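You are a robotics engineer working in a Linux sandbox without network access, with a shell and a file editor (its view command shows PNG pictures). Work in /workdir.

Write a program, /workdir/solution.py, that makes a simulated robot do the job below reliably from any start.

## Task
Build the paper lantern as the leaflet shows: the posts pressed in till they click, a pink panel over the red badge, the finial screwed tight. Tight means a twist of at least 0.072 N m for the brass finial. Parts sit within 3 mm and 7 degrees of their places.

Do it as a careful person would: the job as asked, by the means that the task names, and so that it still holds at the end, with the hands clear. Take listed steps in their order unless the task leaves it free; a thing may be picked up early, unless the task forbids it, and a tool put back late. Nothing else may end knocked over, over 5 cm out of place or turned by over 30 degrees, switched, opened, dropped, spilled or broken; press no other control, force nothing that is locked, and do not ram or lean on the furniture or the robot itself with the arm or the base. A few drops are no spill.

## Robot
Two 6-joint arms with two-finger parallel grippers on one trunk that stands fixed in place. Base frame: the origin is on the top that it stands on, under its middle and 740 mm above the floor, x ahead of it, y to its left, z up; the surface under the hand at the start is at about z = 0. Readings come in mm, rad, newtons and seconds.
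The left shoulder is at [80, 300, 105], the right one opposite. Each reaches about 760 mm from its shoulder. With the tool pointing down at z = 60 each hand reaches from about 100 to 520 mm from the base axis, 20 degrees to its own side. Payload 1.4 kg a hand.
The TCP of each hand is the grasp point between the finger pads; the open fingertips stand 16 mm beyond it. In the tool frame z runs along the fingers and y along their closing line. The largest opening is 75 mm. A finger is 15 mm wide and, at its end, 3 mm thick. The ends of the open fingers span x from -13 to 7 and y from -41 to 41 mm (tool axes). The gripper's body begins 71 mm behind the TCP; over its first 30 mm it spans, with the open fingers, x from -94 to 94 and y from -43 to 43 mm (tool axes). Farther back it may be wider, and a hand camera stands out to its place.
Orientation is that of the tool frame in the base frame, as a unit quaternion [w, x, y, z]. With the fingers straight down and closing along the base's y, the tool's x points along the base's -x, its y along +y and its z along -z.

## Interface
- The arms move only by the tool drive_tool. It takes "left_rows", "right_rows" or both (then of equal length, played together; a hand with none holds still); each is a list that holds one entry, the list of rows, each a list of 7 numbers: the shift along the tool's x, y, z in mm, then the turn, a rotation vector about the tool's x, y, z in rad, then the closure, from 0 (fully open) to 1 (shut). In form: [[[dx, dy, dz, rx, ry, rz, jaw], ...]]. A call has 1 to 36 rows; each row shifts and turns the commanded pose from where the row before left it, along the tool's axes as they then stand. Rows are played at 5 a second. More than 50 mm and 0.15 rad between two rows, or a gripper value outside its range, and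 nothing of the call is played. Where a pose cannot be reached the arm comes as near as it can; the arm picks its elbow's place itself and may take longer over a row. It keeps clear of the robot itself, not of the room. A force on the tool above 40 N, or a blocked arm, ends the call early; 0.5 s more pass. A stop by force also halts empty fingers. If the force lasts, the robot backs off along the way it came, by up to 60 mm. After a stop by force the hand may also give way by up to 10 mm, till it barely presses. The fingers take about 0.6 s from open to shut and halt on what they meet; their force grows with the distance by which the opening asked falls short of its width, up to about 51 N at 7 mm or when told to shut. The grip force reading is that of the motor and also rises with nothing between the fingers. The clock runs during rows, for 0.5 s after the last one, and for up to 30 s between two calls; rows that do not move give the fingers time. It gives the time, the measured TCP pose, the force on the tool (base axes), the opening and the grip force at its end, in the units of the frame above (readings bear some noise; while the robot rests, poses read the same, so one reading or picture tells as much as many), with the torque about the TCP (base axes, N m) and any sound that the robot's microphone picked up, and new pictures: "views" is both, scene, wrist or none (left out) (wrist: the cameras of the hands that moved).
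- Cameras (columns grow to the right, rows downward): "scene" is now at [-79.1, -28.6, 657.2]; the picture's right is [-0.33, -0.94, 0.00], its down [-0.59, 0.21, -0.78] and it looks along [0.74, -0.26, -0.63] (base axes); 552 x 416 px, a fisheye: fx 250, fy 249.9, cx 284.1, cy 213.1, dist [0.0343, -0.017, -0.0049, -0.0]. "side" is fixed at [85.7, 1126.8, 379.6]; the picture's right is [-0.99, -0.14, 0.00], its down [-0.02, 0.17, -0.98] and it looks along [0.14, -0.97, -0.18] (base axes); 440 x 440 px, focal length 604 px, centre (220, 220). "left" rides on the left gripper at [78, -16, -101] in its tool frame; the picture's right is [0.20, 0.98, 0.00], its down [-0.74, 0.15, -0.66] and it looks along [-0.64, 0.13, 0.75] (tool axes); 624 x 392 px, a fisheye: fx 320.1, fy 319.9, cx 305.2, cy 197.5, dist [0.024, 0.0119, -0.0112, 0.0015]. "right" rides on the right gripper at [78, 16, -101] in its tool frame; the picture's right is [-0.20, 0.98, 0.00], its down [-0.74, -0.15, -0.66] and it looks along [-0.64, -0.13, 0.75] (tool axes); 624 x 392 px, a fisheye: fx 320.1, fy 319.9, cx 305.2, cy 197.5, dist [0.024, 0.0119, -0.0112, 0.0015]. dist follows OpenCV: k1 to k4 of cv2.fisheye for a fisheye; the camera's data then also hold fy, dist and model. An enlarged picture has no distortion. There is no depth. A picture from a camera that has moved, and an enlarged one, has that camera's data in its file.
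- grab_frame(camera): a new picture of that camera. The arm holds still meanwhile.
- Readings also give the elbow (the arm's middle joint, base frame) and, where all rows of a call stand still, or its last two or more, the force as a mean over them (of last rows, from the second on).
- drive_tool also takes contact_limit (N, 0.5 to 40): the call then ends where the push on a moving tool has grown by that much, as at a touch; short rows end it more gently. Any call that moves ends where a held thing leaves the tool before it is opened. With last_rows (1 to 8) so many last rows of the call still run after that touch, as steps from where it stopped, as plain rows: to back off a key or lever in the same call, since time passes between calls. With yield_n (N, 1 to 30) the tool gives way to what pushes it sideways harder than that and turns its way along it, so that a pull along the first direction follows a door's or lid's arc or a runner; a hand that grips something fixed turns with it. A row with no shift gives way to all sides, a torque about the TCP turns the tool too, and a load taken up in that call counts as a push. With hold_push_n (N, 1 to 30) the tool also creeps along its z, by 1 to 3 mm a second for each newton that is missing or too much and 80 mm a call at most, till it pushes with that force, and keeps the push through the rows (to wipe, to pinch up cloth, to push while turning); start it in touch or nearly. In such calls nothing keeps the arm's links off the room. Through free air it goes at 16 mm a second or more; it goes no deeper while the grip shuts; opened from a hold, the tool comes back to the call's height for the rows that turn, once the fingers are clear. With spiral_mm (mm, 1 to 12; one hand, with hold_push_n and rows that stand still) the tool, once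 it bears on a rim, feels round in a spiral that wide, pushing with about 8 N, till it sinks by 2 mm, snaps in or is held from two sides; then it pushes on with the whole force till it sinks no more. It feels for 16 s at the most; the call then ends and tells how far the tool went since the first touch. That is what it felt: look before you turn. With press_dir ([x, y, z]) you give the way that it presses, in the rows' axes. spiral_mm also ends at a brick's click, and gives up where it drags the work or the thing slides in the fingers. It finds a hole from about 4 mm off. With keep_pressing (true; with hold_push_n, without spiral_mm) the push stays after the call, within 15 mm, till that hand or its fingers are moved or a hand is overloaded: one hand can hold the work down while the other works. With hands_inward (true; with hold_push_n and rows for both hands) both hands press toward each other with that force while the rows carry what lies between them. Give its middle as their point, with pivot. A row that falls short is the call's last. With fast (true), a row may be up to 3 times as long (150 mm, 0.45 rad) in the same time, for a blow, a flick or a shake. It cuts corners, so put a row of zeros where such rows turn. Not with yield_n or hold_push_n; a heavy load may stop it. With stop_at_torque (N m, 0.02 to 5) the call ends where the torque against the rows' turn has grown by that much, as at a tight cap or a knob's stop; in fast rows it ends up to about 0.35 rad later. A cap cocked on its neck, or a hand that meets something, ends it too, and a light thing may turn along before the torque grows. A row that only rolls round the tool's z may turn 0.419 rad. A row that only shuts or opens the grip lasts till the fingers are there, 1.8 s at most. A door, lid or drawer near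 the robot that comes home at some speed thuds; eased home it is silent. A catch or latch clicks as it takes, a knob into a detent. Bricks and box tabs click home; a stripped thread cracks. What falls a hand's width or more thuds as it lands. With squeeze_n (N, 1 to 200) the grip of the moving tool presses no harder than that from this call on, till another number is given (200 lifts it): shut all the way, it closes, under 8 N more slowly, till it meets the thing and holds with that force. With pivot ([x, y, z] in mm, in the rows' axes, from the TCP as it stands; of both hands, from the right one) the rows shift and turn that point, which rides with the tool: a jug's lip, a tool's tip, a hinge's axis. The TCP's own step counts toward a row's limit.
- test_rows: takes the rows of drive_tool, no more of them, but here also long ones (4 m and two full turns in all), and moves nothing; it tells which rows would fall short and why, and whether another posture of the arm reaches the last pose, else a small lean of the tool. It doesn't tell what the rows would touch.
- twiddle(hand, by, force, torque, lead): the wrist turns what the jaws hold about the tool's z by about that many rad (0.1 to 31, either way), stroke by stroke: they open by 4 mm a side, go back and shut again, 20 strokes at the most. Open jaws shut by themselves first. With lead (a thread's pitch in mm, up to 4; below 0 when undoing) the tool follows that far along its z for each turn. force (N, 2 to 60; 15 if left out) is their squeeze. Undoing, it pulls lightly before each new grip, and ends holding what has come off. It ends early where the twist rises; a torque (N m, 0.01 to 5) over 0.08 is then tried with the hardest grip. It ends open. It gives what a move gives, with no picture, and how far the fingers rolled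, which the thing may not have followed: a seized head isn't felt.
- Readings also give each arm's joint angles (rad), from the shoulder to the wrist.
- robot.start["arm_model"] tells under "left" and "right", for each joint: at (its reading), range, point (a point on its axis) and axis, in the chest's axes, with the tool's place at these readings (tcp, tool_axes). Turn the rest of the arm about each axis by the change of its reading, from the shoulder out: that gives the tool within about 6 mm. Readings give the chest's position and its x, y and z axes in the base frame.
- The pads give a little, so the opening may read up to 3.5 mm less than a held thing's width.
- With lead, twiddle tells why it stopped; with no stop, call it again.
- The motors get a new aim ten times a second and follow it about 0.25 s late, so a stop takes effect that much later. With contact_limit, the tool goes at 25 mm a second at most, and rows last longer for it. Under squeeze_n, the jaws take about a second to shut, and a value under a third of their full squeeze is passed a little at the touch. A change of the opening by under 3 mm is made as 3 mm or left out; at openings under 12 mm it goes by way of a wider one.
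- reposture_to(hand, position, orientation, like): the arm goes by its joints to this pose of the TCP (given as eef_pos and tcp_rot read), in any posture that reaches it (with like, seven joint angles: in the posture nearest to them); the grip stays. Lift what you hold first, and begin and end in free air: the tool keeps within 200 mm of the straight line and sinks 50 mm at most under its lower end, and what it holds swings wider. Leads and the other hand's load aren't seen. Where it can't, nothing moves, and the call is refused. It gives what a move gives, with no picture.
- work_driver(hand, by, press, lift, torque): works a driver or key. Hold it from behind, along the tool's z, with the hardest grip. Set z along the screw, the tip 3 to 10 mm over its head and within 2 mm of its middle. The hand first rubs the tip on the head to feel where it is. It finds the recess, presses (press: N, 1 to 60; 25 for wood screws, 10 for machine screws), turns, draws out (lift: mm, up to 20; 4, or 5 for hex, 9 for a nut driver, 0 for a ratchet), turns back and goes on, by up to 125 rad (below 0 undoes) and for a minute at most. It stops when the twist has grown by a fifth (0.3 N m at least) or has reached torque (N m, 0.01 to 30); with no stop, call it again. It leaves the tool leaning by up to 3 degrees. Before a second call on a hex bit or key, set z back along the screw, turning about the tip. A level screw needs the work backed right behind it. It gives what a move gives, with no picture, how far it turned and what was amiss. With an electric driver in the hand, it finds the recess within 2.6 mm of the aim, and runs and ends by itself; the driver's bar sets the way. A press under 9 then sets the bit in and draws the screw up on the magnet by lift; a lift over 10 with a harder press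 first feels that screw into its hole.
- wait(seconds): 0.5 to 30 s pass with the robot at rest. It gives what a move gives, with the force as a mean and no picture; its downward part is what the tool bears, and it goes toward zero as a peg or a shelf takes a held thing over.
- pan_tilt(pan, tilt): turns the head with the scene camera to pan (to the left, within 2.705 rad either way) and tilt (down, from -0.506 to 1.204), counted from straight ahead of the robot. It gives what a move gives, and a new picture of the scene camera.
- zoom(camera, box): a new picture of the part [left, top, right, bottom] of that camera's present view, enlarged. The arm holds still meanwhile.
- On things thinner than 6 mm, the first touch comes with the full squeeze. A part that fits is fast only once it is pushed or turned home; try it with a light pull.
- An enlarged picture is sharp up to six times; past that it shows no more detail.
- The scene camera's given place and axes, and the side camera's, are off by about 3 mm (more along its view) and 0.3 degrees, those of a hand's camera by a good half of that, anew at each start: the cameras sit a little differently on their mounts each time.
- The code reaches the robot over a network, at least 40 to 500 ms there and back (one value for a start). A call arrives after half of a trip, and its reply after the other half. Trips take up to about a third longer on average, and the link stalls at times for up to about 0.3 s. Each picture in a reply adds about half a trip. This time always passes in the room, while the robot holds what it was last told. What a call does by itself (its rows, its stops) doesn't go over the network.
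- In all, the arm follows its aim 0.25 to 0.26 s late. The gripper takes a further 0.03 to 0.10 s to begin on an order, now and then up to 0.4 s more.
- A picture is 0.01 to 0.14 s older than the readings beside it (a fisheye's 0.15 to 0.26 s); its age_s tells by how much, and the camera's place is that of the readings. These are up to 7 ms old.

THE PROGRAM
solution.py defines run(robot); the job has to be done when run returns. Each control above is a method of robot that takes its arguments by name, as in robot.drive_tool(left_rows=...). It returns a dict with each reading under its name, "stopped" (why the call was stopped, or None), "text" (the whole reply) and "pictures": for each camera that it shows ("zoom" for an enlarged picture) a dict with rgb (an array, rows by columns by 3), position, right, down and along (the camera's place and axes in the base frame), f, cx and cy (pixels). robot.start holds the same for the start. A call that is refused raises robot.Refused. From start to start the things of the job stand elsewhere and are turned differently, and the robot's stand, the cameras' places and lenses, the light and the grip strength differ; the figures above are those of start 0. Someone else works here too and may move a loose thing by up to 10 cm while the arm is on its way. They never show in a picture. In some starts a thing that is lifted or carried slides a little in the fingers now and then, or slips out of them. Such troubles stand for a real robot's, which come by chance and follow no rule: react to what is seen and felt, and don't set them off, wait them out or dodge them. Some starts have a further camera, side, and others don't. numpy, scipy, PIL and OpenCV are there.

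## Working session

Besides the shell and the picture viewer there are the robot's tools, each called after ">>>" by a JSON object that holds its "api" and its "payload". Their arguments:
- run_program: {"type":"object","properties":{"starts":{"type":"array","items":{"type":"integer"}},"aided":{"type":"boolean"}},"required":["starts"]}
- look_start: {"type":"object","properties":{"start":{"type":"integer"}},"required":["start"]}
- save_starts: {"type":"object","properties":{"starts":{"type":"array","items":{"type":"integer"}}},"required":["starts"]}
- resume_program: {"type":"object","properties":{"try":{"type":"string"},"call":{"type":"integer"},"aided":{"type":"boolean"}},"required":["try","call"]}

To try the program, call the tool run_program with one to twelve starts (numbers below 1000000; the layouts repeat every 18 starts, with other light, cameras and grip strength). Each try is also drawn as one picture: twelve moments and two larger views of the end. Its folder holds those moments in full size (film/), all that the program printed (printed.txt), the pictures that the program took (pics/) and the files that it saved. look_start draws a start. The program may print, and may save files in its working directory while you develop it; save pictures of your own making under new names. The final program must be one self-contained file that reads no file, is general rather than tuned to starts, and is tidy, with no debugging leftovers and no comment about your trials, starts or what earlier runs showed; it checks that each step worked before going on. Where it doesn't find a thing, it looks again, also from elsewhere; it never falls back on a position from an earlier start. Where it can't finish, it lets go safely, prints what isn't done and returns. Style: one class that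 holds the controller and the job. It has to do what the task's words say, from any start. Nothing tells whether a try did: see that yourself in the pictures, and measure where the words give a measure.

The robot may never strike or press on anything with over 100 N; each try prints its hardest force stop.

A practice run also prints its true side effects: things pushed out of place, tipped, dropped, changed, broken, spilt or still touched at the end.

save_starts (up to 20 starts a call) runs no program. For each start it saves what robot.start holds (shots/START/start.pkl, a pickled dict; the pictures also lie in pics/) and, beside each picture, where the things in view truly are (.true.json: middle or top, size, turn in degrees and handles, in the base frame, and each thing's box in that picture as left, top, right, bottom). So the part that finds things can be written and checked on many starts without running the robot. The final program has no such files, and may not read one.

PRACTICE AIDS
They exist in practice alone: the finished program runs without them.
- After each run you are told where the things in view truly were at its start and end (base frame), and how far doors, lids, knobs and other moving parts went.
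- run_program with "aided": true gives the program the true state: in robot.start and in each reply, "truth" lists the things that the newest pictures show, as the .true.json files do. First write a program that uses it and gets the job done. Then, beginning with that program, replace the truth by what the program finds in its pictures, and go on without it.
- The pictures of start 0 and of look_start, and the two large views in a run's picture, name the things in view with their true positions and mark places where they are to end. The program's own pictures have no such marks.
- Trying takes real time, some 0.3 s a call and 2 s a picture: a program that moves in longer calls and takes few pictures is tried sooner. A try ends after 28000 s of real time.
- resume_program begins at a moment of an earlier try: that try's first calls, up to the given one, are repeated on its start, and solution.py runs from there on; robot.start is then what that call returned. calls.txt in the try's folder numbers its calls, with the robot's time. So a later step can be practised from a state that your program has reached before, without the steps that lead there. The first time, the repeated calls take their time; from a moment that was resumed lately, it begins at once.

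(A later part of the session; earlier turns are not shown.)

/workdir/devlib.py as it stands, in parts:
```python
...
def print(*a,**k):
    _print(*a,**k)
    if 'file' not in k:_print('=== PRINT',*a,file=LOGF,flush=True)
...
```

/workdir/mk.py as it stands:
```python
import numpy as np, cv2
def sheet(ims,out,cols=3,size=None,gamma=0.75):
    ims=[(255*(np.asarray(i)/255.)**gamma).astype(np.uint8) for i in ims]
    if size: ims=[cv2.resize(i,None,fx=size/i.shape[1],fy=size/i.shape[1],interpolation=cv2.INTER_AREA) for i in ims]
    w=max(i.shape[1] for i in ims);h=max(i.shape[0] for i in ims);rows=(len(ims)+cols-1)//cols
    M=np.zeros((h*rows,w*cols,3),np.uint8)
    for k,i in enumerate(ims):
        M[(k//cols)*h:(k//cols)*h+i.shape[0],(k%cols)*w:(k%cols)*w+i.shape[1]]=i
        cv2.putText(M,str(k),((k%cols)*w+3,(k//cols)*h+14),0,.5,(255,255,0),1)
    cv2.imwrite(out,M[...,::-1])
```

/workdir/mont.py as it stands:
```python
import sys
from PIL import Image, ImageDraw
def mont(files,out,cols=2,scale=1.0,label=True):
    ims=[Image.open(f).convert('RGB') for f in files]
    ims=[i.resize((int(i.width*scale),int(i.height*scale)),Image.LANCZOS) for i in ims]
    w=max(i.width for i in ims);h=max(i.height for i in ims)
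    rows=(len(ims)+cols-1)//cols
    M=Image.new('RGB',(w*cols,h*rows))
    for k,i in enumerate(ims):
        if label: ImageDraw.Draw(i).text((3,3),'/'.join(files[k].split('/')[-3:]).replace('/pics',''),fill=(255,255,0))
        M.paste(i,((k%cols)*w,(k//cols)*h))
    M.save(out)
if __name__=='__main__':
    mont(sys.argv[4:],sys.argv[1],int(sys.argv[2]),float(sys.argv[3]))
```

>>> {"api": "run_program", "payload": {"starts": [0,2,4], "aided": true}}

```text
start 0: the program ran to its end; ended at 1508 s after 759 calls; force stops 0; side effects: none; picture: runs/023_start0/film.png
truly, at the start (base frame, mm): lantern base middle [268.0, -136.0, 13.0], turned -97.0 degrees; lantern panel middle [210.0, 110.0, 63.0], turned -82.0 degrees; lantern panel middle [349.0, 130.0, 63.0], turned -82.0 degrees; lantern panel middle [280.0, 120.0, 63.0], turned -82.0 degrees; lantern panel middle [418.0, 141.0, 63.0], turned -82.0 degrees; battery tea light middle [474.0, -384.0, 32.0], turned -89.0 degrees; top frame middle [232.0, -405.0, 39.0], turned -56.0 degrees; lantern roof middle [407.0, -483.0, 34.0], turned -170.0 degrees; lantern post middle [225.0, -1.0, 77.0], turned -82.0 degrees; lantern post middle [294.0, 9.0, 77.0], turned -82.0 degrees; lantern post middle [363.0, 19.0, 77.0], turned -82.0 degrees; lantern post middle [433.0, 30.0, 77.0], turned -82.0 degrees; brass finial middle [403.0, -665.0, 12.0], turned -108.0 degrees; tea towel middle [326.0, 367.0, 21.0], its own corners [[207.0, 438.0, 7.0], [207.0, 282.0, 19.0], [443.0, 296.0, 7.0], [443.0, 437.0, 7.0]], 32% lying open; linen tray middle [325.0, 365.0, 20.0], turned -90.0 degrees; teapot lid middle [646.0, 297.0, 129.0], turned -70.0 degrees
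truly, at the end (base frame, mm): lantern base middle [269.0, -135.0, 13.0], turned -95.0 degrees; lantern panel middle [313.0, -140.0, 81.0], turned -95.0 degrees; lantern panel middle [349.0, 131.0, 63.0], turned -82.0 degrees; lantern panel middle [280.0, 120.0, 63.0], turned -82.0 degrees; lantern panel middle [418.0, 141.0, 63.0], turned -82.0 degrees; battery tea light middle [270.0, -135.0, 38.0], turned 40.0 degrees; top frame middle [232.0, -405.0, 39.0], turned -56.0 degrees; lantern roof middle [407.0, -483.0, 34.0], turned -170.0 degrees; lantern post middle [317.0, -96.0, 81.0], turned 174.0 degrees; lantern post middle [223.0, -174.0, 81.0], turned -96.0 degrees; lantern post middle [308.0, -182.0, 81.0], turned -96.0 degrees; lantern post middle [231.0, -88.0, 81.0], turned 175.0 degrees; brass finial middle [403.0, -665.0, 12.0], turned -108.0 degrees; post board middle [318.0, 86.0, 13.0], turned -82.0 degrees; leaflet middle [605.0, -170.0, 133.0], turned -90.0 degrees; roof board middle [355.0, -450.0, 4.0], turned -90.0 degrees
cannot find the light
the pink panel 1 does not go in
the pink panel 1 does not go in
the pink panel 1 does not go in
the pink panel 1 does not go in
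the pink panel 1 does not go in
the pink panel 1 sticks
the pink panel 1 sticks
the pink panel 1 sticks
The lantern is not finished: the pink panel 1 sticks
ark
    self.travel(arm, Q[cost.argmin()])
    ~~~~~~~~~~~^^^^^^^^^^^^^^^^^^^^^^^
  File "solution.py", line 1041, in travel
    last, stops = self.posture(arm), self.find_way(arm, goal)
                                     ~~~~~~~~~~~~~^^^^^^^^^^^
  File "solution.py", line 997, in find_way
    raise Setback(f'no free way for the {arm.side} arm')
<run_path>.Setback: no free way for the right arm

calls 759 pics 204 clock 1508.2 real 2413

start 2: the program ran to its end; ended at 1588 s after 1005 calls; force stops 0; side effects: lantern panel1 is still touched; picture: runs/023_start2/film.png
truly, at the start (base frame, mm): lantern base middle [267.0, -99.0, 13.0], turned -89.0 degrees; lantern panel middle [239.0, 197.0, 63.0], turned -92.0 degrees; lantern panel middle [379.0, 191.0, 63.0], turned -92.0 degrees; lantern panel middle [309.0, 194.0, 63.0], turned -92.0 degrees; lantern panel middle [448.0, 189.0, 63.0], turned -92.0 degrees; battery tea light middle [289.0, -569.0, 24.0], turned 51.0 degrees; top frame middle [254.0, -338.0, 39.0], turned -79.0 degrees; lantern roof middle [430.0, -355.0, 34.0], turned -90.0 degrees; lantern post middle [232.0, 85.0, 77.0], turned -92.0 degrees; lantern post middle [302.0, 82.0, 77.0], turned -92.0 degrees; lantern post middle [372.0, 80.0, 77.0], turned -92.0 degrees; lantern post middle [442.0, 77.0, 77.0], turned -92.0 degrees; brass finial middle [387.0, -565.0, 12.0], turned 151.0 degrees; roof board middle [355.0, -400.0, 4.0], turned -90.0 degrees; tea towel middle [326.0, 417.0, 21.0], its own corners [[207.0, 488.0, 7.0], [207.0, 332.0, 19.0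], [443.0, 346.0, 7.0], [443.0, 487.0, 7.0]], 32% lying open; linen tray middle [325.0, 415.0, 20.0], turned -90.0 degrees
truly, at the end (base frame, mm): lantern base middle [269.0, -96.0, 13.0], turned -91.0 degrees; lantern panel middle [312.0, -97.0, 81.0], turned -91.0 degrees; lantern panel middle [261.0, -64.0, 167.0], turned 162.0 degrees; lantern panel middle [227.0, -95.0, 81.0], turned -91.0 degrees; lantern panel middle [449.0, 189.0, 63.0], turned -92.0 degrees; battery tea light middle [269.0, -97.0, 38.0], turned 142.0 degrees; top frame middle [254.0, -338.0, 39.0], turned -79.0 degrees; lantern roof middle [430.0, -355.0, 34.0], turned -90.0 degrees; lantern post middle [314.0, -54.0, 81.0], turned 178.0 degrees; lantern post middle [226.0, -138.0, 81.0], turned 179.0 degrees; lantern post middle [312.0, -140.0, 81.0], turned 179.0 degrees; lantern post middle [228.0, -52.0, 81.0], turned 179.0 degrees; brass finial middle [387.0, -565.0, 12.0], turned 151.0 degrees; tea towel middle [326.0, 417.0, 21.0], its own corners [[207.0, 488.0, 7.0], [207.0, 332.0, 19.0], [443.0, 346.0, 7.0], [443.0, 487.0, 7.0]], 32% lying open; linen tray middle [325.0, 415.0, 20.0], turned -90.0 degrees; post board middle [340.0, 153.0, 13.0], turned -92.0 degrees
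the green panel 3 does not go in
the green panel 3 does not go in
the green panel 3 does not go in
the green panel 3 does not go in
the green panel 3 does not go in
the green panel 3 does not go in
the green panel 3 does not go in
the green panel 3 does not go in
The lantern is not finished: the green panel 3 does not go in
ark
    self.travel(arm, Q[cost.argmin()])
    ~~~~~~~~~~~^^^^^^^^^^^^^^^^^^^^^^^
  File "solution.py", line 1041, in travel
    last, stops = self.posture(arm), self.find_way(arm, goal)
                                     ~~~~~~~~~~~~~^^^^^^^^^^^
  File "solution.py", line 997, in find_way
    raise Setback(f'no free way for the {arm.side} arm')
<run_path>.Setback: no free way for the right arm

calls 1005 pics 243 clock 1587.7 real 2918

start 4: the program ran to its end; ended at 855 s after 486 calls; force stops 0; side effects: none; picture: runs/023_start4/film.png
truly, at the start (base frame, mm): lantern base middle [277.0, -168.0, 13.0], turned -82.0 degrees; lantern panel middle [234.0, 116.0, 63.0], turned -96.0 degrees; lantern panel middle [373.0, 102.0, 63.0], turned -96.0 degrees; lantern panel middle [304.0, 109.0, 63.0], turned -96.0 degrees; lantern panel middle [443.0, 95.0, 63.0], turned -96.0 degrees; battery tea light middle [349.0, -667.0, 24.0], turned -109.0 degrees; top frame middle [199.0, -443.0, 39.0], turned -47.0 degrees; lantern roof middle [430.0, -405.0, 34.0], turned -90.0 degrees; lantern post middle [221.0, 5.0, 77.0], turned -96.0 degrees; lantern post middle [291.0, -2.0, 77.0], turned -96.0 degrees; lantern post middle [360.0, -9.0, 77.0], turned -96.0 degrees; lantern post middle [430.0, -16.0, 77.0], turned -96.0 degrees; brass finial middle [293.0, -565.0, 20.0], turned -74.0 degrees; tea towel middle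 [326.0, 367.0, 21.0], its own corners [[207.0, 438.0, 7.0], [207.0, 282.0, 19.0], [443.0, 296.0, 7.0], [443.0, 437.0, 7.0]], 32% lying open; linen tray middle [325.0, 365.0, 20.0], turned -90.0 degrees; roof board middle [355.0, -450.0, 4.0], turned -90.0 degrees
truly, at the end (base frame, mm): lantern base middle [281.0, -172.0, 13.0], turned -78.0 degrees; lantern panel middle [240.0, -182.0, 81.0], turned -78.0 degrees; lantern panel middle [273.0, -130.0, 81.0], turned -168.0 degrees; lantern panel middle [324.0, -162.0, 81.0], turned -77.0 degrees; lantern panel middle [293.0, -385.0, 9.0], turned 59.0 degrees; battery tea light middle [282.0, -172.0, 38.0], turned -49.0 degrees; top frame middle [199.0, -443.0, 39.0], turned -47.0 degrees; lantern roof middle [430.0, -405.0, 34.0], turned -90.0 degrees; lantern post middle [315.0, -121.0, 81.0], turned -168.0 degrees; lantern post middle [231.0, -139.0, 81.0], turned -167.0 degrees; lantern post middle [249.0, -223.0, 81.0], turned -167.0 degrees; lantern post middle [333.0, -205.0, 81.0], turned -78.0 degrees; brass finial middle [297.0, -563.0, 20.0], turned 23.0 degrees; roof board middle [355.0, -450.0, 4.0], turned -90.0 degrees; leaflet middle [619.0, -191.0, 133.0], turned -91.0 degrees; tea towel middle [326.0, 367.0, 21.0], its own corners [[207.0, 438.0, 7.0], [207.0, 282.0, 19.0], [443.0, 296.0, 7.0], [443.0, 437.0, 7.0]], 32% lying open
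the light is not where it was
the green panel 4 sticks
the green panel 4 does not go in
the base is not where it was
cannot find the base
cannot find the base
The lantern is not finished: cannot find the base
calls 486 pics 187 clock 854.9 real 1215
```

```bash
cd /workdir; for r in 023_start0 023_start2 023_start4; do echo $r; grep -E "===|placed|heard|stopped" runs/$r/log.txt | cut -c1-110 | head -48 | grep -vE "post|snap"; done; awk '/=== pick pink panel 1/{p=1} p{print}' runs/023_start0/log.txt | grep -E "===|lined|lower|sighted|panel|truth" | cut -c1-130 | head -60
```

```text
023_start0
=== PRINT cannot find the light
#66 t153 === pick light right tilt 8 z 29
#74 t172 === place light
#84 t192 placed light -1.0 0.1 0.3 | -0.0 -0.3 -0.0
#215 t468 === pick pink panel 1 right tilt 32 z 80
#227 t495 === place pink panel 1
=== PRINT the pink panel 1 does not go in
#318 t669 === place pink panel 1
=== PRINT the pink panel 1 does not go in
#409 t839 === place pink panel 1
=== PRINT the pink panel 1 does not go in
#500 t1010 === place pink panel 1
=== PRINT the pink panel 1 does not go in
#591 t1180 === place pink panel 1
=== PRINT the pink panel 1 does not go in
#682 t1352 === place pink panel 1
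=== PRINT the pink panel 1 sticks
#716 t1417 === place pink panel 1
=== PRINT the pink panel 1 sticks
#736 t1459 === place pink panel 1
=== PRINT the pink panel 1 sticks
=== PRINT The lantern is not finished: the pink panel 1 sticks
=== PRINT ark
=== PRINT calls 759 pics 204 clock 1508.2 real 2413
023_start2
#37 t67 === pick light right tilt 8 z 29
#44 t82 === place light
#58 t105 placed light -0.5 -0.1 -1.1 | 0.0 -0.1 0.0
#197 t342 === pick pink panel 1 right tilt 36 z 95
#208 t365 === place pink panel 1
#222 t389 placed pink panel 1 0.0 0.0 0.0 | 0.0 0.0 0.0
#224 t397 === pick pink panel 2 left tilt 36 z 95
#231 t413 === place pink panel 2
#262 t460 placed pink panel 2 0.0 0.0 0.0 | 0.0 0.0 0.0
#264 t468 === pick green panel 3 right tilt 48 z 95
#276 t490 === place green panel 3
=== PRINT the green panel 3 does not go in
#366 t630 === place green panel 3
=== PRINT the green panel 3 does not go in
#457 t766 === place green panel 3
=== PRINT the green panel 3 does not go in
#548 t902 === place green panel 3
=== PRINT the green panel 3 does not go in
#639 t1038 === place green panel 3
=== PRINT the green panel 3 does not go in
#730 t1175 === place green panel 3
=== PRINT the green panel 3 does not go in
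#821 t1312 === place green panel 3
=== PRINT the green panel 3 does not go in
#912 t1448 === place green panel 3
=== PRINT the green panel 3 does not go in
=== PRINT The lantern is not finished: the green panel 3 does not go in
=== PRINT ark
=== PRINT calls 1005 pics 243 clock 1587.7 real 2918
023_start4
#55 t119 === pick light right tilt 8 z 29
#59 t129 === LOSE light
=== PRINT the light is not where it was
#66 t140 === pick light right tilt 8 z 29
#74 t157 === place light
#87 t180 placed light 0.3 0.6 -0.1 | -0.2 0.1 -0.0
#199 t382 === pick pink panel 1 left tilt 48 z 95
#208 t398 === place pink panel 1
#224 t428 placed pink panel 1 0.0 0.0 0.0 | 0.0 0.0 0.0
#226 t438 === pick pink panel 2 right tilt 20 z 96
#235 t459 === place pink panel 2
#255 t494 placed pink panel 2 0.0 0.0 0.0 | 0.0 0.0 0.0
#255 t494 === pick green panel 3 right tilt 28 z 95
#263 t508 === place green panel 3
#283 t544 placed green panel 3 -0.0 0.0 0.3 | -0.1 -0.0 0.1
#283 t544 === pick green panel 4 right tilt 40 z 95
#293 t562 === place green panel 4
=== PRINT the green panel 4 sticks
#316 t602 === place green panel 4
=== PRINT the green panel 4 does not go in
#380 t704 === place green panel 4
#423 t770 === LOSE base
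=== PRINT the base is not where it was
=== PRINT cannot find the base
=== PRINT cannot find the base
=== PRINT The lantern is not finished: cannot find the base
   #485 drive_tool ['heard: thud']
=== PRINT calls 486 pics 187 clock 854.9 real 1215
#215 t468 === pick pink panel 1 right tilt 32 z 80
   #218 t479 see right camera pink panel 1 True sc 0.81 sh 488 su 1 d -0.2 -1.3 0.1 | -1.9 0.0 0.2 cpu 0.16
   #220 t482 see right camera pink panel 1 True sc 0.65 sh 749 su 1 d 0.2 -0.4 0.1 | -0.0 -0.0 -0.1 cpu 0.11
#227 t495 === place pink panel 1
   #231 t501 see right camera pink panel 1 True sc 0.75 sh 402 su 9 d 0.2 -0.8 -0.2 | 0.0 -1.2 -1.9 cpu 0.21
   #231 t501 see scene pink panel 1 False sc 0.46 sh 915 su 2 d 0.0 0.0 -0.0 | 0.0 -0.0 -0.0 cpu 0.19
#231 t501    sighted True rel 0.4 -2.7 118.8 | -0.4 -1.6 -1.9
   truth pink panel 1 [309.0, -141.0, 200.0] -97.0 1 est 308.3 -138.8 200.0 -98.5 1.6
#235 t512    lined [0. 0.] rel 0.5 0.0 113.8 | 0.3 -0.5 0.4
#236 t514    lower (101,) rel -1.4 -0.2 109.7 | 1.0 1.0 0.1
#237 t516    lower (118,) rel -1.3 2.9 116.7 | 0.4 -0.1 0.1
   #239 t516 see right camera pink panel 1 True sc 0.64 sh 556 su 16 d 3.6 0.1 0.2 | -0.2 -0.1 0.6 cpu 0.17
   #239 t516 see scene pink panel 1 False sc 0.50 sh 905 su 5 d 0.0 0.0 0.0 | 0.0 -0.0 -0.0 cpu 0.20
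#239 t516    sighted True rel 2.3 3.1 116.9 | 0.2 -0.3 0.7
   truth pink panel 1 [314.0, -141.0, 198.0] -95.0 1 est 313.0 -142.6 198.1 -95.9 0.4
#244 t529    lined [0. 0.] rel 1.8 -0.0 116.6 | 0.2 -0.5 0.2
#245 t531    lower (101,) rel 1.0 -2.4 110.0 | 0.5 0.7 -0.3
#246 t533    lower (118,) rel 1.2 -2.7 112.2 | -1.1 -0.4 -0.2
   #248 t533 see right camera pink panel 1 True sc 0.66 sh 559 su 3 d 0.5 -0.0 0.2 | -0.1 1.0 0.1 cpu 0.18
   #248 t533 see scene pink panel 1 False sc 0.50 sh 894 su 10 d 0.0 0.0 0.0 | 0.0 0.0 -0.0 cpu 0.19
#248 t533    sighted True rel 1.7 -2.4 112.5 | -1.3 0.5 0.1
   truth pink panel 1 [310.0, -139.0, 193.0] -95.0 1 est 309.2 -142.2 193.7 -96.6 1.3
#253 t546    lined [1.3 0. ] rel 0.1 1.1 118.6 | 0.2 0.2 0.3
#254 t549    lower (101,) rel -8.7 2.6 115.3 | 1.7 3.3 0.2
#255 t550    lower (118,) rel 0.1 0.7 118.3 | 0.3 0.7 -0.1
   #257 t550 see right camera pink panel 1 True sc 0.69 sh 560 su 0 d 0.3 0.0 0.4 | 0.0 0.0 0.1 cpu 0.18
   #257 t550 see scene pink panel 1 False sc 0.52 sh 909 su 11 d -0.0 -0.0 0.0 | 0.0 -0.0 0.0 cpu 0.19
#257 t550    sighted True rel 0.3 1.3 118.4 | 0.3 0.7 0.2
   truth pink panel 1 [312.0, -138.0, 200.0] -95.0 1 est 311.4 -141.1 199.7 -96.4 0.8
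#262 t563    lined [-1.3  0. ] rel -1.9 1.1 118.8 | 0.4 0.3 -0.1
#263 t565    lower (101,) rel -25.1 4.0 113.0 | 1.5 5.3 1.6
#264 t567    lower (118,) rel -15.4 2.3 116.5 | -0.0 2.6 1.0
   #266 t567 see right camera pink panel 1 True sc 0.69 sh 550 su 0 d -0.1 -0.0 0.4 | 0.0 0.3 -0.0 cpu 0.17
   #266 t567 see scene pink panel 1 False sc 0.49 sh 898 su 15 d -0.0 0.0 0.0 | -0.0 -0.0 0.0 cpu 0.18
#266 t567    sighted True rel -15.0 2.5 117.0 | -0.1 2.9 1.1
   truth pink panel 1 [315.0, -124.0, 198.0] -94.0 3 est 314.5 -128.2 198.1 -95.5 2.9
#271 t580    lined [0.  1.3] rel -2.1 2.1 118.3 | 0.4 0.5 0.2
#272 t582    lower (101,) rel -16.3 2.6 114.8 | 1.3 4.6 0.6
#273 t584    lower (118,) rel -4.9 2.6 118.1 | -0.0 1.1 0.4
   #275 t584 see right camera pink panel 1 True sc 0.71 sh 553 su 0 d -0.4 -0.0 -0.0 | -0.0 0.6 0.0 cpu 0.17
   #275 t584 see scene pink panel 1 False sc 0.46 sh 908 su 17 d 0.0 0.0 -0.0 | -0.0 0.0 0.0 cpu 0.18
#275 t584    sighted True rel -5.1 2.3 117.7 | -0.0 1.6 0.6
   truth pink panel 1 [314.0, -132.0, 200.0] -95.0 2 est 313.3 -136.7 198.9 -96.0 1.6
#280 t597    lined [ 0.  -1.3] rel -2.9 1.7 118.4 | 0.8 0.7 0.1
#281 t600    lower (101,) rel -5.3 2.6 116.4 | 2.2 2.4 0.1
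#282 t601    lower (118,) rel -3.1 1.6 118.3 | 0.1 0.7 -0.2
   #284 t601 see right camera pink panel 1 True sc 0.69 sh 560 su 0 d 0.4 -0.0 0.3 | 0.0 -0.4 0.0 cpu 0.18
   #284 t601 see scene pink panel 1 False sc 0.51 sh 904 su 18 d 0.0 -0.0 -0.0 | -0.0 0.0 -0.0 cpu 0.19
#284 t601    sighted True rel -3.0 1.9 118.6 | 0.1 0.3 -0.0
   truth pink panel 1 [313.0, -133.0, 200.0] -96.0 1 est 312.6 -137.5 199.8 -96.6 0.4
#289 t614    lined [1.95 1.3 ] rel -2.1 2.9 118.0 | 0.5 1.1 0.2
#290 t616    lower (101,) rel -4.9 3.5 116.4 | 2.1 2.5 0.4
#291 t618    lower (118,) rel -2.9 2.6 117.8 | 0.1 1.0 0.2
   #293 t618 see right camera pink panel 1 True sc 0.74 sh 559 su 0 d -0.5 -0.0 0.1 | 0.0 0.5 0.0 cpu 0.17
   #293 t618 see scene pink panel 1 False sc 0.49 sh 902 su 18 d 0.0 0.0 -0.0 | -0.0 0.0 0.0 cpu 0.18
#293 t618    sighted True rel -3.6 2.3 117.9 | 0.0 1.4 0.3
   truth pink panel 1 [314.0, -133.0, 199.0] -95.0 2 est 313.0 -137.8 199.2 -96.2 1.4
#298 t631    lined [-1.95 -1.3 ] rel -4.0 1.8 119.1 | 1.0 0.5 -0.0
#299 t634    lower (101,) rel -14.1 2.2 116.2 | 2.2 3.7 0.6
#300 t635    lower (118,) rel -5.0 0.9 118.4 | 0.4 0.8 -0.1
```

```bash
cd /workdir; awk '/=== pick post/{p=1} /=== pick pink/{exit} p{print}' runs/023_start0/log.txt | grep -E "===|lined|lower|sighted|truth|placed|heard" | cut -c1-130 | head -100; awk '/=== place pink panel 1/{p=1} /#250/{exit} p{print}' runs/023_start0/log.txt | cut -c1-210
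```

```text
#84 t192 === pick post 1 right tilt 8 z 88
#94 t211 === place post 1
#98 t218    sighted True rel -3.5 3.3 19.1 | 0.4 0.4 0.1
   truth post 1 [318.0, -95.0, 100.0] 173.0 1 est 318.9 -94.2 100.0 -96.4 0.6
#99 t222    lined [0. 0.] rel 0.5 0.3 13.1 | -0.1 -0.3 -0.0
#100 t225    lower (0,) rel 0.3 0.3 0.4 | -0.1 -0.2 -0.0
#101 t226    lower (np.float64(0.0),) rel 0.2 0.4 0.6 | 0.1 -0.1 -0.0
   #103 drive_tool ['heard: snap']
#107 t235 placed post 1 0.1 0.2 -0.3 | -0.3 -0.1 -0.1
   truth post 1 [316.0, -98.0, 81.0] 173.0 0 est 316.2 -97.0 80.5 -96.6 0.2
#107 t235 === pick post 2 right tilt 12 z 88
#114 t250 === place post 2
#118 t255    sighted True rel -0.7 0.1 17.3 | 0.2 0.2 -0.2
   truth post 2 [219.0, -174.0, 98.0] -97.0 0 est 219.9 -172.8 97.9 -6.7 0.3
#123 t268    lined [0. 0.] rel -1.4 -0.6 13.3 | -0.1 0.3 0.4
#124 t270    lower (0,) rel 1.3 -0.2 0.8 | -0.1 -0.3 -0.4
#125 t271    lower (np.float64(0.0),) rel 1.4 -0.3 1.1 | -0.1 -0.4 -0.2
   #126 drive_tool ['heard: snap']
#130 t279 placed post 2 0.2 -0.3 -0.1 | -0.1 0.4 -0.2
   truth post 2 [221.0, -174.0, 81.0] -97.0 0 est 221.1 -173.0 80.5 -6.7 0.3
#130 t279 === pick post 3 right tilt 16 z 88
#138 t297 === place post 3
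#142 t302    sighted True rel -1.5 0.0 17.8 | -0.2 0.8 -0.3
   truth post 3 [304.0, -183.0, 99.0] -97.0 0 est 305.2 -182.2 98.5 -6.8 0.7
#147 t314    lined [0. 0.] rel 1.6 -1.0 14.6 | -0.2 -0.4 0.1
#148 t317    lower (0,) rel -1.4 1.9 8.9 | 0.3 0.0 0.2
#149 t318    lower (16,) rel 0.3 0.9 15.4 | -0.1 -0.1 0.3
#151 t318    sighted True rel 0.5 0.7 15.6 | -0.0 0.1 0.4
   truth post 3 [305.0, -182.0, 97.0] -96.0 1 est 306.4 -181.9 96.3 -6.2 0.1
#156 t331    lined [0. 0.] rel 0.9 -0.3 14.3 | -0.1 -0.3 -0.1
#157 t334    lower (0,) rel -1.5 0.1 8.7 | 0.0 0.2 0.1
#158 t335    lower (16,) rel 1.0 1.0 13.7 | -0.1 0.2 -0.3
#160 t335    sighted True rel 1.4 0.6 13.5 | -0.0 0.2 -0.4
   truth post 3 [306.0, -183.0, 95.0] -97.0 1 est 307.4 -182.2 94.2 -6.9 0.1
#164 t346    lined [0.9 0. ] rel 1.6 0.1 14.4 | 0.0 -0.2 0.1
#165 t348    lower (0,) rel 0.7 -0.0 0.3 | 0.0 0.0 -0.3
#166 t350    lower (np.float64(0.0),) rel 0.5 -0.4 0.2 | -0.1 0.1 -0.1
   #169 drive_tool ['heard: snap']
#173 t360 placed post 3 0.2 -0.1 -0.1 | -0.1 0.3 -0.4
   truth post 3 [306.0, -184.0, 81.0] -97.0 0 est 306.3 -182.7 80.6 -6.9 0.1
#184 t398 === pick post 4 left tilt 20 z 88
#192 t417 === place post 4
#196 t424    sighted True rel -3.7 -0.4 13.8 | -0.2 0.8 0.1
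   truth post 4 [231.0, -86.0, 93.0] 173.0 1 est 230.3 -84.5 94.4 -96.5 0.9
#199 t432    lined [0. 0.] rel 0.2 0.2 15.8 | -0.0 0.0 -0.2
#200 t434    lower (0,) rel -0.3 1.0 10.5 | 0.5 -0.3 0.0
#201 t436    lower (16,) rel 2.8 1.1 19.1 | 0.3 -0.7 -0.0
#203 t436    sighted True rel 3.1 2.1 19.4 | 0.4 -0.9 -0.0
   truth post 4 [232.0, -91.0, 99.0] 173.0 1 est 231.6 -89.7 100.0 -96.6 1.0
#205 t442    lined [0. 0.] rel 0.4 0.1 15.7 | 0.1 -0.1 -0.1
#206 t445    lower (0,) rel -0.3 -0.3 2.5 | -0.1 0.2 0.0
#207 t446    lower (np.float64(0.0),) rel -0.2 -0.2 2.3 | -0.0 0.1 0.0
   #209 drive_tool ['heard: snap']
#213 t456 placed post 4 0.1 0.1 0.6 | -0.1 0.2 0.2
   truth post 4 [230.0, -88.0, 81.0] 173.0 0 est 230.4 -87.7 81.2 -96.4 0.2
#227 t495 === place pink panel 1
   #228 t499 r move 12 at 287.7 -115.2 232.8 qerr 7.9 -2.5 21.8 -22.0 2.5 9.5 way [-1 -1 -1  1 -1 -1] trim -1.8 -0.2 0.3 2.3 -2.5 -2.3 off -0.1 2.2 -4.6 F -1.2 1.8 -2.4 w 1.6
   #229 t501 r move 4 at 308.3 -139.5 223.8 qerr 6.8 -2.9 9.6 -3.4 4.3 10.4 way [-1 -1  1 -1  1 -1] trim -1.1 -0.1 0.2 1.4 -1.5 -1.4 off -2.0 0.8 -1.9 F 2.6 1.3 2.2 w 1.6
   #231 t501 see right camera post 1 True sc 0.77 sh 237 su 0 d 0.2 0.1 -0.1 | 0.0 -0.0 -0.0 cpu 0.08
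   #231 t501 see right camera post 4 True sc 0.80 sh 381 su 0 d -0.1 -0.1 0.1 | 0.0 -0.1 0.0 cpu 0.08
   #231 t501 see scene base True sc 0.82 sh 653 su 1 d 0.0 -0.0 0.0 | 0.0 0.0 -0.0 cpu 0.05
   #231 t501 see scene post 1 True sc 0.89 sh 681 su 0 d 0.0 0.0 -0.0 | 0.0 0.0 -0.0 cpu 0.02
   #231 t501 see scene post 2 True sc 0.84 sh 832 su 1 d -0.0 -0.0 -0.0 | 0.0 -0.0 0.0 cpu 0.05
   #231 t501 see scene post 3 True sc 0.83 sh 748 su 1 d 0.0 -0.1 0.0 | -0.0 -0.0 -0.0 cpu 0.06
   #231 t501 see scene post 4 True sc 0.86 sh 733 su 1 d 0.1 0.0 0.0 | 0.0 -0.2 -0.1 cpu 0.06
   #231 t501 see right camera pink panel 1 True sc 0.75 sh 402 su 9 d 0.2 -0.8 -0.2 | 0.0 -1.2 -1.9 cpu 0.21
   #231 t501 see scene pink panel 1 False sc 0.46 sh 915 su 2 d 0.0 0.0 -0.0 | 0.0 -0.0 -0.0 cpu 0.19
#231 t501    sighted True rel 0.4 -2.7 118.8 | -0.4 -1.6 -1.9
   truth pink panel 1 [309.0, -141.0, 200.0] -97.0 1 est 308.3 -138.8 200.0 -98.5 1.6
   #232 t505 r move 5 at 308.0 -140.8 217.9 qerr 6.4 -6.6 18.0 -7.7 -0.7 7.3 way [-1 -1  1 -1 -1 -1] trim -1.1 -0.1 0.2 1.4 -1.5 -1.4 off -2.9 1.1 -2.9 F -0.3 -0.5 0.9 w 1.6
   #233 t507 r move 5 at 309.5 -142.4 221.9 qerr 1.1 -2.7 -2.5 7.0 0.8 -2.7 way [-1 -1  1 -1  1 -1] trim -4.9 3.8 -10.6 6.0 -1.1 -5.8 off -1.5 -0.4 1.1 F 1.8 0.7 2.0 w 1.6
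   #234 t510 r move 5 at 311.5 -140.9 219.9 qerr -0.5 4.2 0.5 -4.2 -4.0 11.8 way [-1 -1  1 -1 -1  1] trim -5.6 5.4 -9.1 1.8 -1.5 -4.1 off 0.6 1.0 -0.9 F 3.6 1.3 4.9 w 1.6
   #235 t512 r move 5 at 310.6 -141.7 218.6 qerr 6.4 -1.5 8.6 -5.3 9.1 -4.4 way [ 1 -1  1 -1  1 -1] trim -5.3 2.9 -9.4 4.3 0.9 -11.2 off -0.3 0.2 -2.2 F 2.9 0.0 3.5 w 1.6
#235 t512    lined [0. 0.] rel 0.5 0.0 113.8 | 0.3 -0.5 0.4
   #236 t514 r move 5 at 309.4 -141.8 214.5 qerr -2.4 -17.2 -13.6 7.8 -8.6 -1.4 way [-1 -1  1 -1 -1  1] trim -5.3 2.9 -9.4 4.3 0.9 -11.2 off -1.6 0.1 8.7 F 2.6 0.8 7.6 w 1.6
#236 t514    lower (101,) rel -1.4 -0.2 109.7 | 1.0 1.0 0.1
   #237 t516 r move 3 at 313.3 -140.8 221.5 qerr 3.7 3.0 2.6 -12.1 5.6 1.2 way [ 1  1 -1  1  1  1] trim -5.3 2.9 -9.4 4.3 0.9 -11.2 off 2.4 1.2 -1.2 F -2.7 -1.3 -3.6 w 1.6
#237 t516    lower (118,) rel -1.3 2.9 116.7 | 0.4 -0.1 0.1
   #239 t516 see right camera post 1 True sc 0.89 sh 260 su 0 d 0.1 -0.1 -0.1 | -0.0 -0.0 -0.0 cpu 0.04
   #239 t516 see right camera post 4 True sc 0.82 sh 399 su 0 d 0.1 -0.1 -0.0 | -0.0 -0.0 0.0 cpu 0.07
   #239 t516 see scene base True sc 0.86 sh 629 su 0 d 0.0 -0.0 0.0 | -0.0 0.0 -0.0 cpu 0.06
   #239 t516 see scene post 1 True sc 0.90 sh 683 su 0 d 0.0 0.0 -0.0 | 0.0 -0.0 -0.0 cpu 0.03
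   #239 t516 see scene post 2 True sc 0.86 sh 835 su 0 d 0.0 -0.0 -0.0 | 0.0 -0.0 0.0 cpu 0.05
   #239 t516 see scene post 3 True sc 0.84 sh 774 su 0 d 0.0 -0.0 -0.0 | -0.0 0.0 -0.0 cpu 0.06
   #239 t516 see scene post 4 True sc 0.85 sh 721 su 0 d -0.0 0.0 -0.0 | 0.0 -0.0 -0.1 cpu 0.06
   #239 t516 see right camera pink panel 1 True sc 0.64 sh 556 su 16 d 3.6 0.1 0.2 | -0.2 -0.1 0.6 cpu 0.17
   #239 t516 see scene pink panel 1 False sc 0.50 sh 905 su 5 d 0.0 0.0 0.0 | 0.0 -0.0 -0.0 cpu 0.20
#239 t516    sighted True rel 2.3 3.1 116.9 | 0.2 -0.3 0.7
   truth pink panel 1 [314.0, -141.0, 198.0] -95.0 1 est 313.0 -142.6 198.1 -95.9 0.4
   #240 t520 r move 5 at 311.3 -138.4 223.2 qerr 3.7 -2.1 -8.3 2.5 6.4 -0.3 way [ 1 -1  1 -1  1  1] trim -5.3 2.9 -9.4 4.3 0.9 -11.2 off 0.3 0.2 2.5 F 3.5 -0.6 3.9 w 1.6
   #241 t522 r move 5 at 311.4 -137.7 222.8 qerr 0.8 -1.4 -5.6 -0.4 -2.6 -0.1 way [-1 -1  1 -1 -1  1] trim -7.5 4.2 -4.4 2.8 -3.0 -11.0 off 0.4 0.9 2.1 F 3.1 0.7 4.2 w 1.6
   #242 t524 r move 5 at 310.3 -140.0 217.9 qerr -0.2 2.4 5.8 2.8 5.9 2.0 way [-1 -1  1 -1  1  1] trim -8.0 5.1 -1.1 3.1 -1.4 -10.9 off -0.8 -1.4 -2.7 F 1.8 1.3 3.2 w 1.6
   #243 t527 r move 5 at 312.0 -138.1 222.4 qerr -0.5 -12.7 9.0 -16.5 -1.2 -0.4 way [-1 -1  1 -1 -1 -1] trim -7.9 3.6 -4.6 1.4 -5.0 -12.2 off 0.9 0.4 1.8 F 2.0 1.4 4.6 w 1.6
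   #244 t529 r move 5 at 310.7 -139.7 221.2 qerr 2.0 1.5 -6.2 9.0 8.2 -5.5 way [ 1 -1  1 -1  1 -1] trim -7.6 11.2 -10.0 11.3 -4.3 -11.9 off -0.4 -1.1 0.6 F 4.2 -0.3 5.9 w 1.6
#244 t529    lined [0. 0.] rel 1.8 -0.0 116.6 | 0.2 -0.5 0.2
   #245 t531 r move 6 at 307.8 -140.2 214.7 qerr -4.1 -17.2 -17.4 19.9 -5.6 2.7 way [-1 -1  1 -1 -1  1] trim -8.8 10.3 -6.3 5.9 -9.2 -8.7 off -3.3 -1.6 9.1 F 1.7 0.0 9.1 w 1.6
#245 t531    lower (101,) rel 1.0 -2.4 110.0 | 0.5 0.7 -0.3
   #246 t533 r move 3 at 309.9 -139.1 216.8 qerr -2.2 5.5 16.1 -2.4 -3.4 2.8 way [ 1  1 -1  1  1 -1] trim -8.8 10.3 -6.3 5.9 -9.2 -8.7 off -1.2 -0.6 -5.8 F -3.6 -1.5 -3.7 w 1.6
#246 t533    lower (118,) rel 1.2 -2.7 112.2 | -1.1 -0.4 -0.2
   #248 t533 see right camera post 1 True sc 0.85 sh 219 su 0 d -0.0 0.1 0.0 | 0.0 0.0 -0.0 cpu 0.08
   #248 t533 see right camera post 4 True sc 0.81 sh 414 su 0 d 0.0 -0.1 -0.0 | -0.0 -0.0 0.0 cpu 0.07
   #248 t533 see scene base True sc 0.87 sh 656 su 2 d 0.0 0.0 -0.0 | 0.0 -0.0 -0.0 cpu 0.06
   #248 t533 see scene post 1 True sc 0.88 sh 698 su 0 d -0.0 -0.0 0.0 | -0.0 -0.0 -0.0 cpu 0.05
   #248 t533 see scene post 2 True sc 0.83 sh 842 su 1 d 0.0 0.0 0.0 | 0.0 0.0 0.0 cpu 0.05
   #248 t533 see scene post 3 True sc 0.85 sh 719 su 1 d -0.0 0.1 0.0 | 0.0 0.0 0.0 cpu 0.06
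   #248 t533 see scene post 4 True sc 0.83 sh 742 su 0 d -0.0 0.0 0.0 | -0.0 -0.0 -0.0 cpu 0.05
   #248 t533 see right camera pink panel 1 True sc 0.66 sh 559 su 3 d 0.5 -0.0 0.2 | -0.1 1.0 0.1 cpu 0.18
   #248 t533 see scene pink panel 1 False sc 0.50 sh 894 su 10 d 0.0 0.0 0.0 | 0.0 0.0 -0.0 cpu 0.19
#248 t533    sighted True rel 1.7 -2.4 112.5 | -1.3 0.5 0.1
   truth pink panel 1 [310.0, -139.0, 193.0] -95.0 1 est 309.2 -142.2 193.7 -96.6 1.3
   #249 t537 r move 5 at 311.7 -137.6 223.3 qerr -2.6 -0.1 -9.7 3.4 -4.8 -2.2 way [ 1 -1  1 -1  1  1] trim -8.8 10.3 -6.3 5.9 -9.2 -8.7 off 0.7 0.3 2.9 F 3.5 0.4 6.0 w 1.6
```

```bash
cd /workdir; python mont.py tmp/m.png 2 1.1 runs/023_start0/fit_231r.jpg runs/023_start0/fit_231s.jpg runs/023_start0/fit_239r.jpg runs/023_start0/fit_266r.jpg
```

```text
(no output)
```

View /workdir/tmp/m.png

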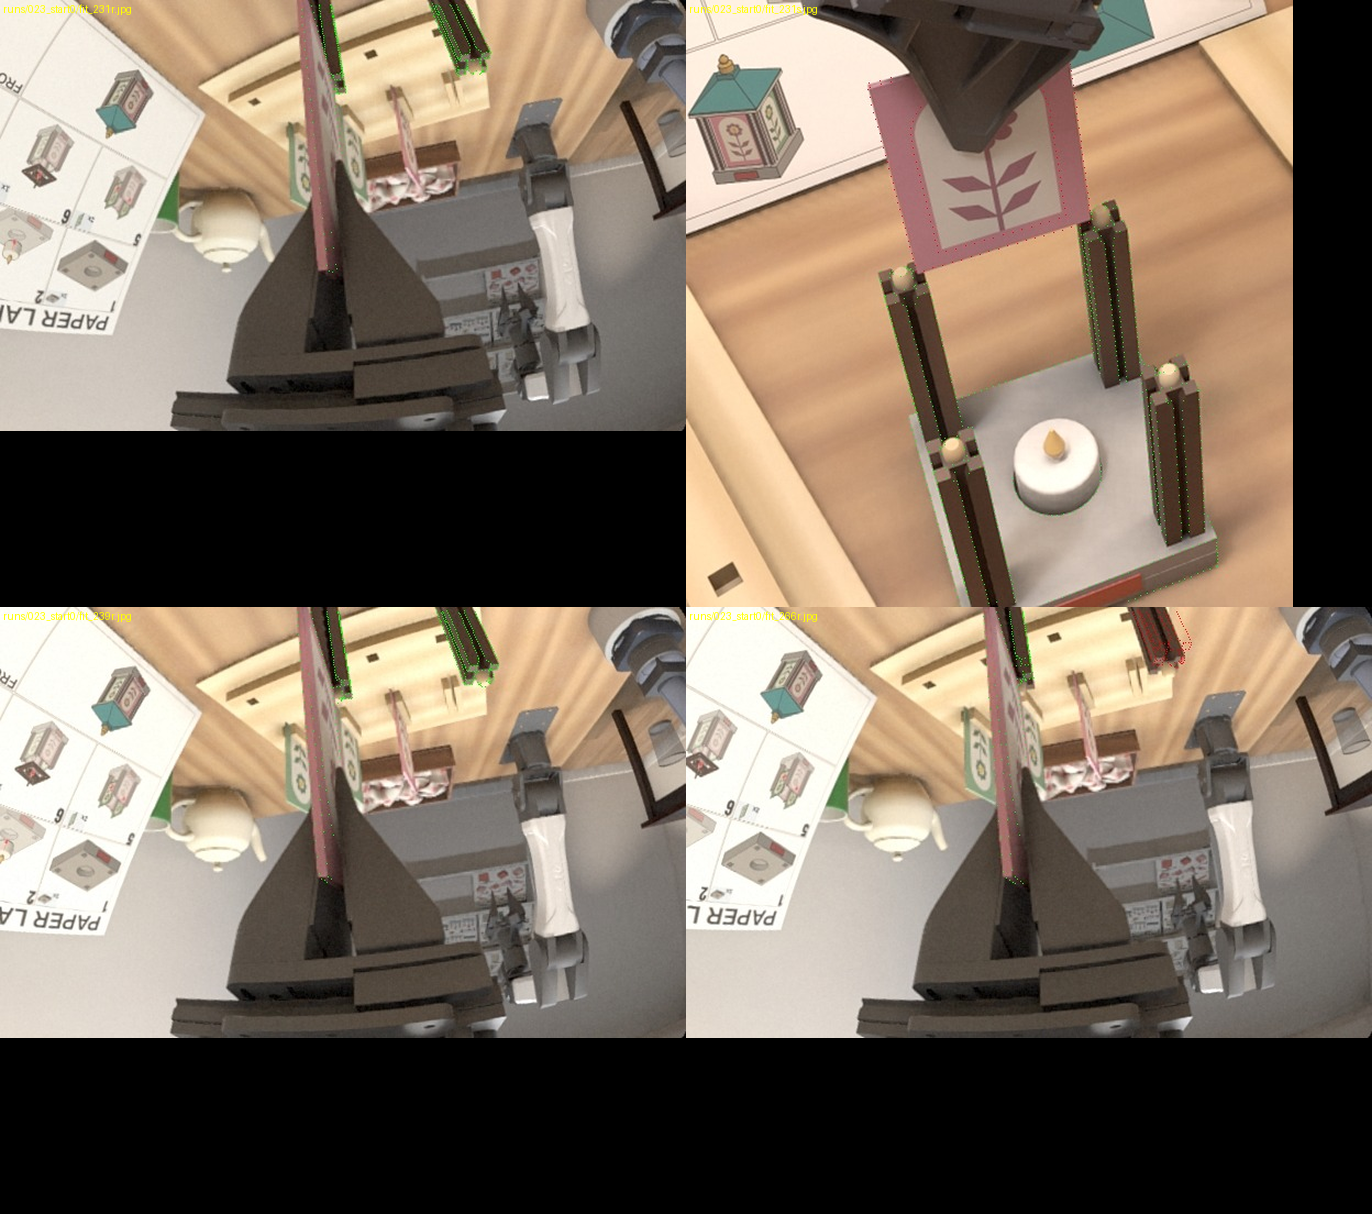

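```bash
cd /workdir; python - <<'EOF'
import cv2
a=cv2.imread('runs/023_start0/fit_231s.jpg');print(a.shape)
cv2.imwrite('tmp/m.png',cv2.resize(a[40:300,150:410],None,fx=4,fy=4,interpolation=cv2.INTER_CUBIC))
EOF
ls runs/023_start0/pics | sed -n 100,130p; cat dev.py; cat m1.py | head -60
```

```text
(552, 552, 3)
066_scene.png
067_zoom.json
067_zoom.png
070_right.json
070_right.png
073_right.json
073_right.png
075_right.json
075_right.png
078_right.json
078_right.png
080_right.json
080_right.png
083_right.json
083_right.png
091_right.json
091_right.png
092_zoom.json
092_zoom.png
099_right.json
099_right.png
103_right.json
103_right.png
105_right.json
105_right.png
115_right.json
115_right.png
116_zoom.json
116_zoom.png
126_right.json
126_right.png
import glob,pickle,json,time
open('/workdir/tmp/all.py','w').write(''.join(open(f).read()+'\n' for f in sorted(glob.glob('/workdir/src/[a-y]_*.py'))));exec(compile(open('/workdir/tmp/all.py').read(),'/workdir/tmp/all.py','exec'))
from mk import sheet
np.set_printoptions(precision=2,suppress=True,linewidth=170)
def truth(s):
    th={}
    for f in sorted(glob.glob(f'/workdir/shots/{s}/pics/*.true.json')):
        for t in json.load(open(f))['things']: th[(t['name'],tuple(t.get('centre',[])))]=t
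    return list(th.values())
def read_pose(r,side):
    w,x,y,z=r[side+'_tcp_rot'];return pose(r[side+'_eef_pos'],Rotation.from_quat([x,y,z,w]).as_rotvec())
def nothing(p):return np.zeros(len(p),bool)
def draw(pic,items,scale=1,gamma=.7):
    im=cv2.resize((255*(pic['rgb']/255.)**gamma).astype(np.uint8),None,fx=scale,fy=scale,interpolation=cv2.INTER_CUBIC)
    for it in items:
        line=it if not isinstance(it,tuple) else outline(pic,it[0],it[1],nothing,2000)
        for u in line.pixels: cv2.circle(im,tuple(np.round((u+.5)*scale-.5).astype(int)),1 if scale>1 else 0,(0,255,0),-1)
    return im
exec(open('dev.py').read())
import sys
def post(top=122,flare=6,g=1.8,pr=4,pt=2.6,pz=126):
    col=[(x,y,z) for z,a in((10,g),(top-flare,g),(top,4.2)) for x in(a,9) for y in(a,9)]
    return make_shape(fourfold(col)+[box(-4,4,-4,4,10,top),square(4,0)+square(5,1)+square(5,10),lathe((pr,top),(pr,pz),(pt,129),sides=16)],step=1)
def frame(i=34,t=8,w=8,h=18,l=34,hr=5,r=3,hp=43):
    side=[(x*a,a,z) for a in(i,54) for x in(-1,1) for z in(0,t)]
    return make_shape(fourfold(side)+[box(-l,l,-w,w,0,h),lathe((r,h),(r,60),(r-1.2,62),sides=12)],[(ring(hr,t,hp*a,hp*b,16),UP) for a,b in CORNERS])
def roof(t=6,m=4,c=14,ct=14,z=41,top=51):
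    h=58.5;return make_shape([square(h,0)+square(h,t)+square(ct,z),square(c,z-1)+square(c,top)],[(ring(3.6,top,sides=16),UP)]+[(apply(spin(2,k*np.pi/2),[(h,-h,m),(h,h,m)]),spin(2,k*np.pi/2)[:3,0]) for k in range(4)])
def light(h=27,b=1.2,f1=3,f2=5,fz=35,c=2):
    r=19;return make_shape([lathe((r-c,0),(r,c),(r,h-b),(r-.3*b,h-.3*b),(r-b,h),sides=32),lathe((f1,h),(f2,fz),(.6,47),sides=12)],step=1)
def finial(h=12,nz=15,nr=4.8,bz=21.3,br=7.5,tr=1.8,r1=6.7,r2=6.7):
    return make_shape([lathe((12,0),(12,h),(nr,nz)),lathe((nr,nz),(r1,18.5),(br,bz),(r2,24),(tr,30))],[(ring(3.2,0,sides=16),-UP)],step=1)
def panel(a=27,z=73,b=8):
    arch=[(a*np.cos(t),z+a*np.sin(t)) for t in np.linspace(0,np.pi,13)]+[(-a,b),(a,b)]
    return make_shape([box(-37.5,37.5,-1,1,0,110)],[([(x,s,zz) for x,zz in arch],(0,s,0)) for s in(-1,1)],step=2)
L=pickle.load(open('runs/004_start0/log.pkl','rb'))
P=lambda i:list(L[i][2]['pictures'].values())[0]
Y=lambda x,y,z,a:pose((x,y,z),(0,0,a*DEG))
fin=Y(403,-665,12,-108)
jobs=dict(post=(post,[(21,Y(225,-1,12,-82)),(23,Y(225,-1,12,-82)),(29,Y(225,-1,12,-82)),(31,Y(225,-1,12,-82)),(24,Y(225,-1,12,-82)),(26,Y(225,-1,12,-82)),(4,Y(225,-1,12,-82))]),
 frame=(frame,[(i,Y(232,-405,8,-56)) for i in(3,17,19,26)]),roof=(roof,[(i,Y(407,-483,8,-170)) for i in(2,11,13,27,17)]),
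 light=(light,[(i,Y(474,-384,8,0)) for i in(1,15,11)]),finial=(finial,[(i,None) for i in(0,7,9)]),
 panel=(panel,[(31,Y(280,120,8,-82)),(31,Y(349,130,8,-82)),(29,Y(280,120,8,-82)),(4,Y(210,110,8,-82)),(25,Y(210,110,8,-82)),(25,Y(280,120,8,-82))]))
def spread(C,W,cam):
    A=lambda T:np.block([[T[:3,:3],np.cross(T[:3,3],T[:3,:3].T).T],[np.zeros((3,3)),T[:3,:3]]])
    sd=[3,3,3,.006,.006,.006] if cam in('scene','side') else [5,5,5,.04,.04,.04]
    J=A(inv(W)@C);return J@np.diag(sd)**2@J.T+np.diag([1,1,1,.01,.01,.02])**2
if __name__=='__main__':
  import inspect
  for name in sys.argv[1:]:
    fn,views=jobs[name];par={k:float(v.default) for k,v in inspect.signature(fn).parameters.items()};S=fn(**par);fits=[]
    for i,W in views:
        pic=P(i);C=camera_pose(pic);best=None
        for Wk in ([W] if W is not None else [pose((403,-665,12),(0,0,a))@spin(1,np.pi/2)@raised(-15) for a in np.array([-75,-80,-70,-85,-90,-65])*DEG]):
            sp=spread(C,Wk,L[i][1])+np.diag([0,0,0,.2,.2,0])**2*(W is None)
            f=fit_outline(pic,S,inv(C)@Wk,sp,nothing,tries=30 if W is not None else 6)
            if f and(not best or f.merit>best.merit):best=f
        if best:fits.append((pic,best.T));print(name,i,round(best.score,2),round(best.surprise,1),(C@best.T)[:3,3])
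    def total(par):
        S=fn(**par);out=[fit_from(p,S,T,T,np.diag([2,2,2,.02,.02,.02])**2,nothing,(5,3,2.5)) for p,T in fits]
        return sum(o.score for o in out),out
    cur,out=total(par)
    for steps in((-3,-2,-1,1,2,3),(-.6,-.3,.3,.6),(-.3,-.15,.15,.3)):
        for k in par:
            v=par[k]
            for d in steps:
                if v+d<=.3:continue
                try:t,o=total({**par,k:v+d})
                except Exception as e:continue
                if t>cur+.002:cur,out,par[k]=t,o,v+d
        fits=[(p,o.T) for (p,_),o in zip(fits,out)]
    print(name,{k:round(v,2) for k,v in par.items()},[round(o.score,2) for o in out])
    sheet([draw(p,[o.line],gamma=.6) for (p,_),o in zip(fits,out)],f'tmp/{name}.png',4,gamma=1)
```

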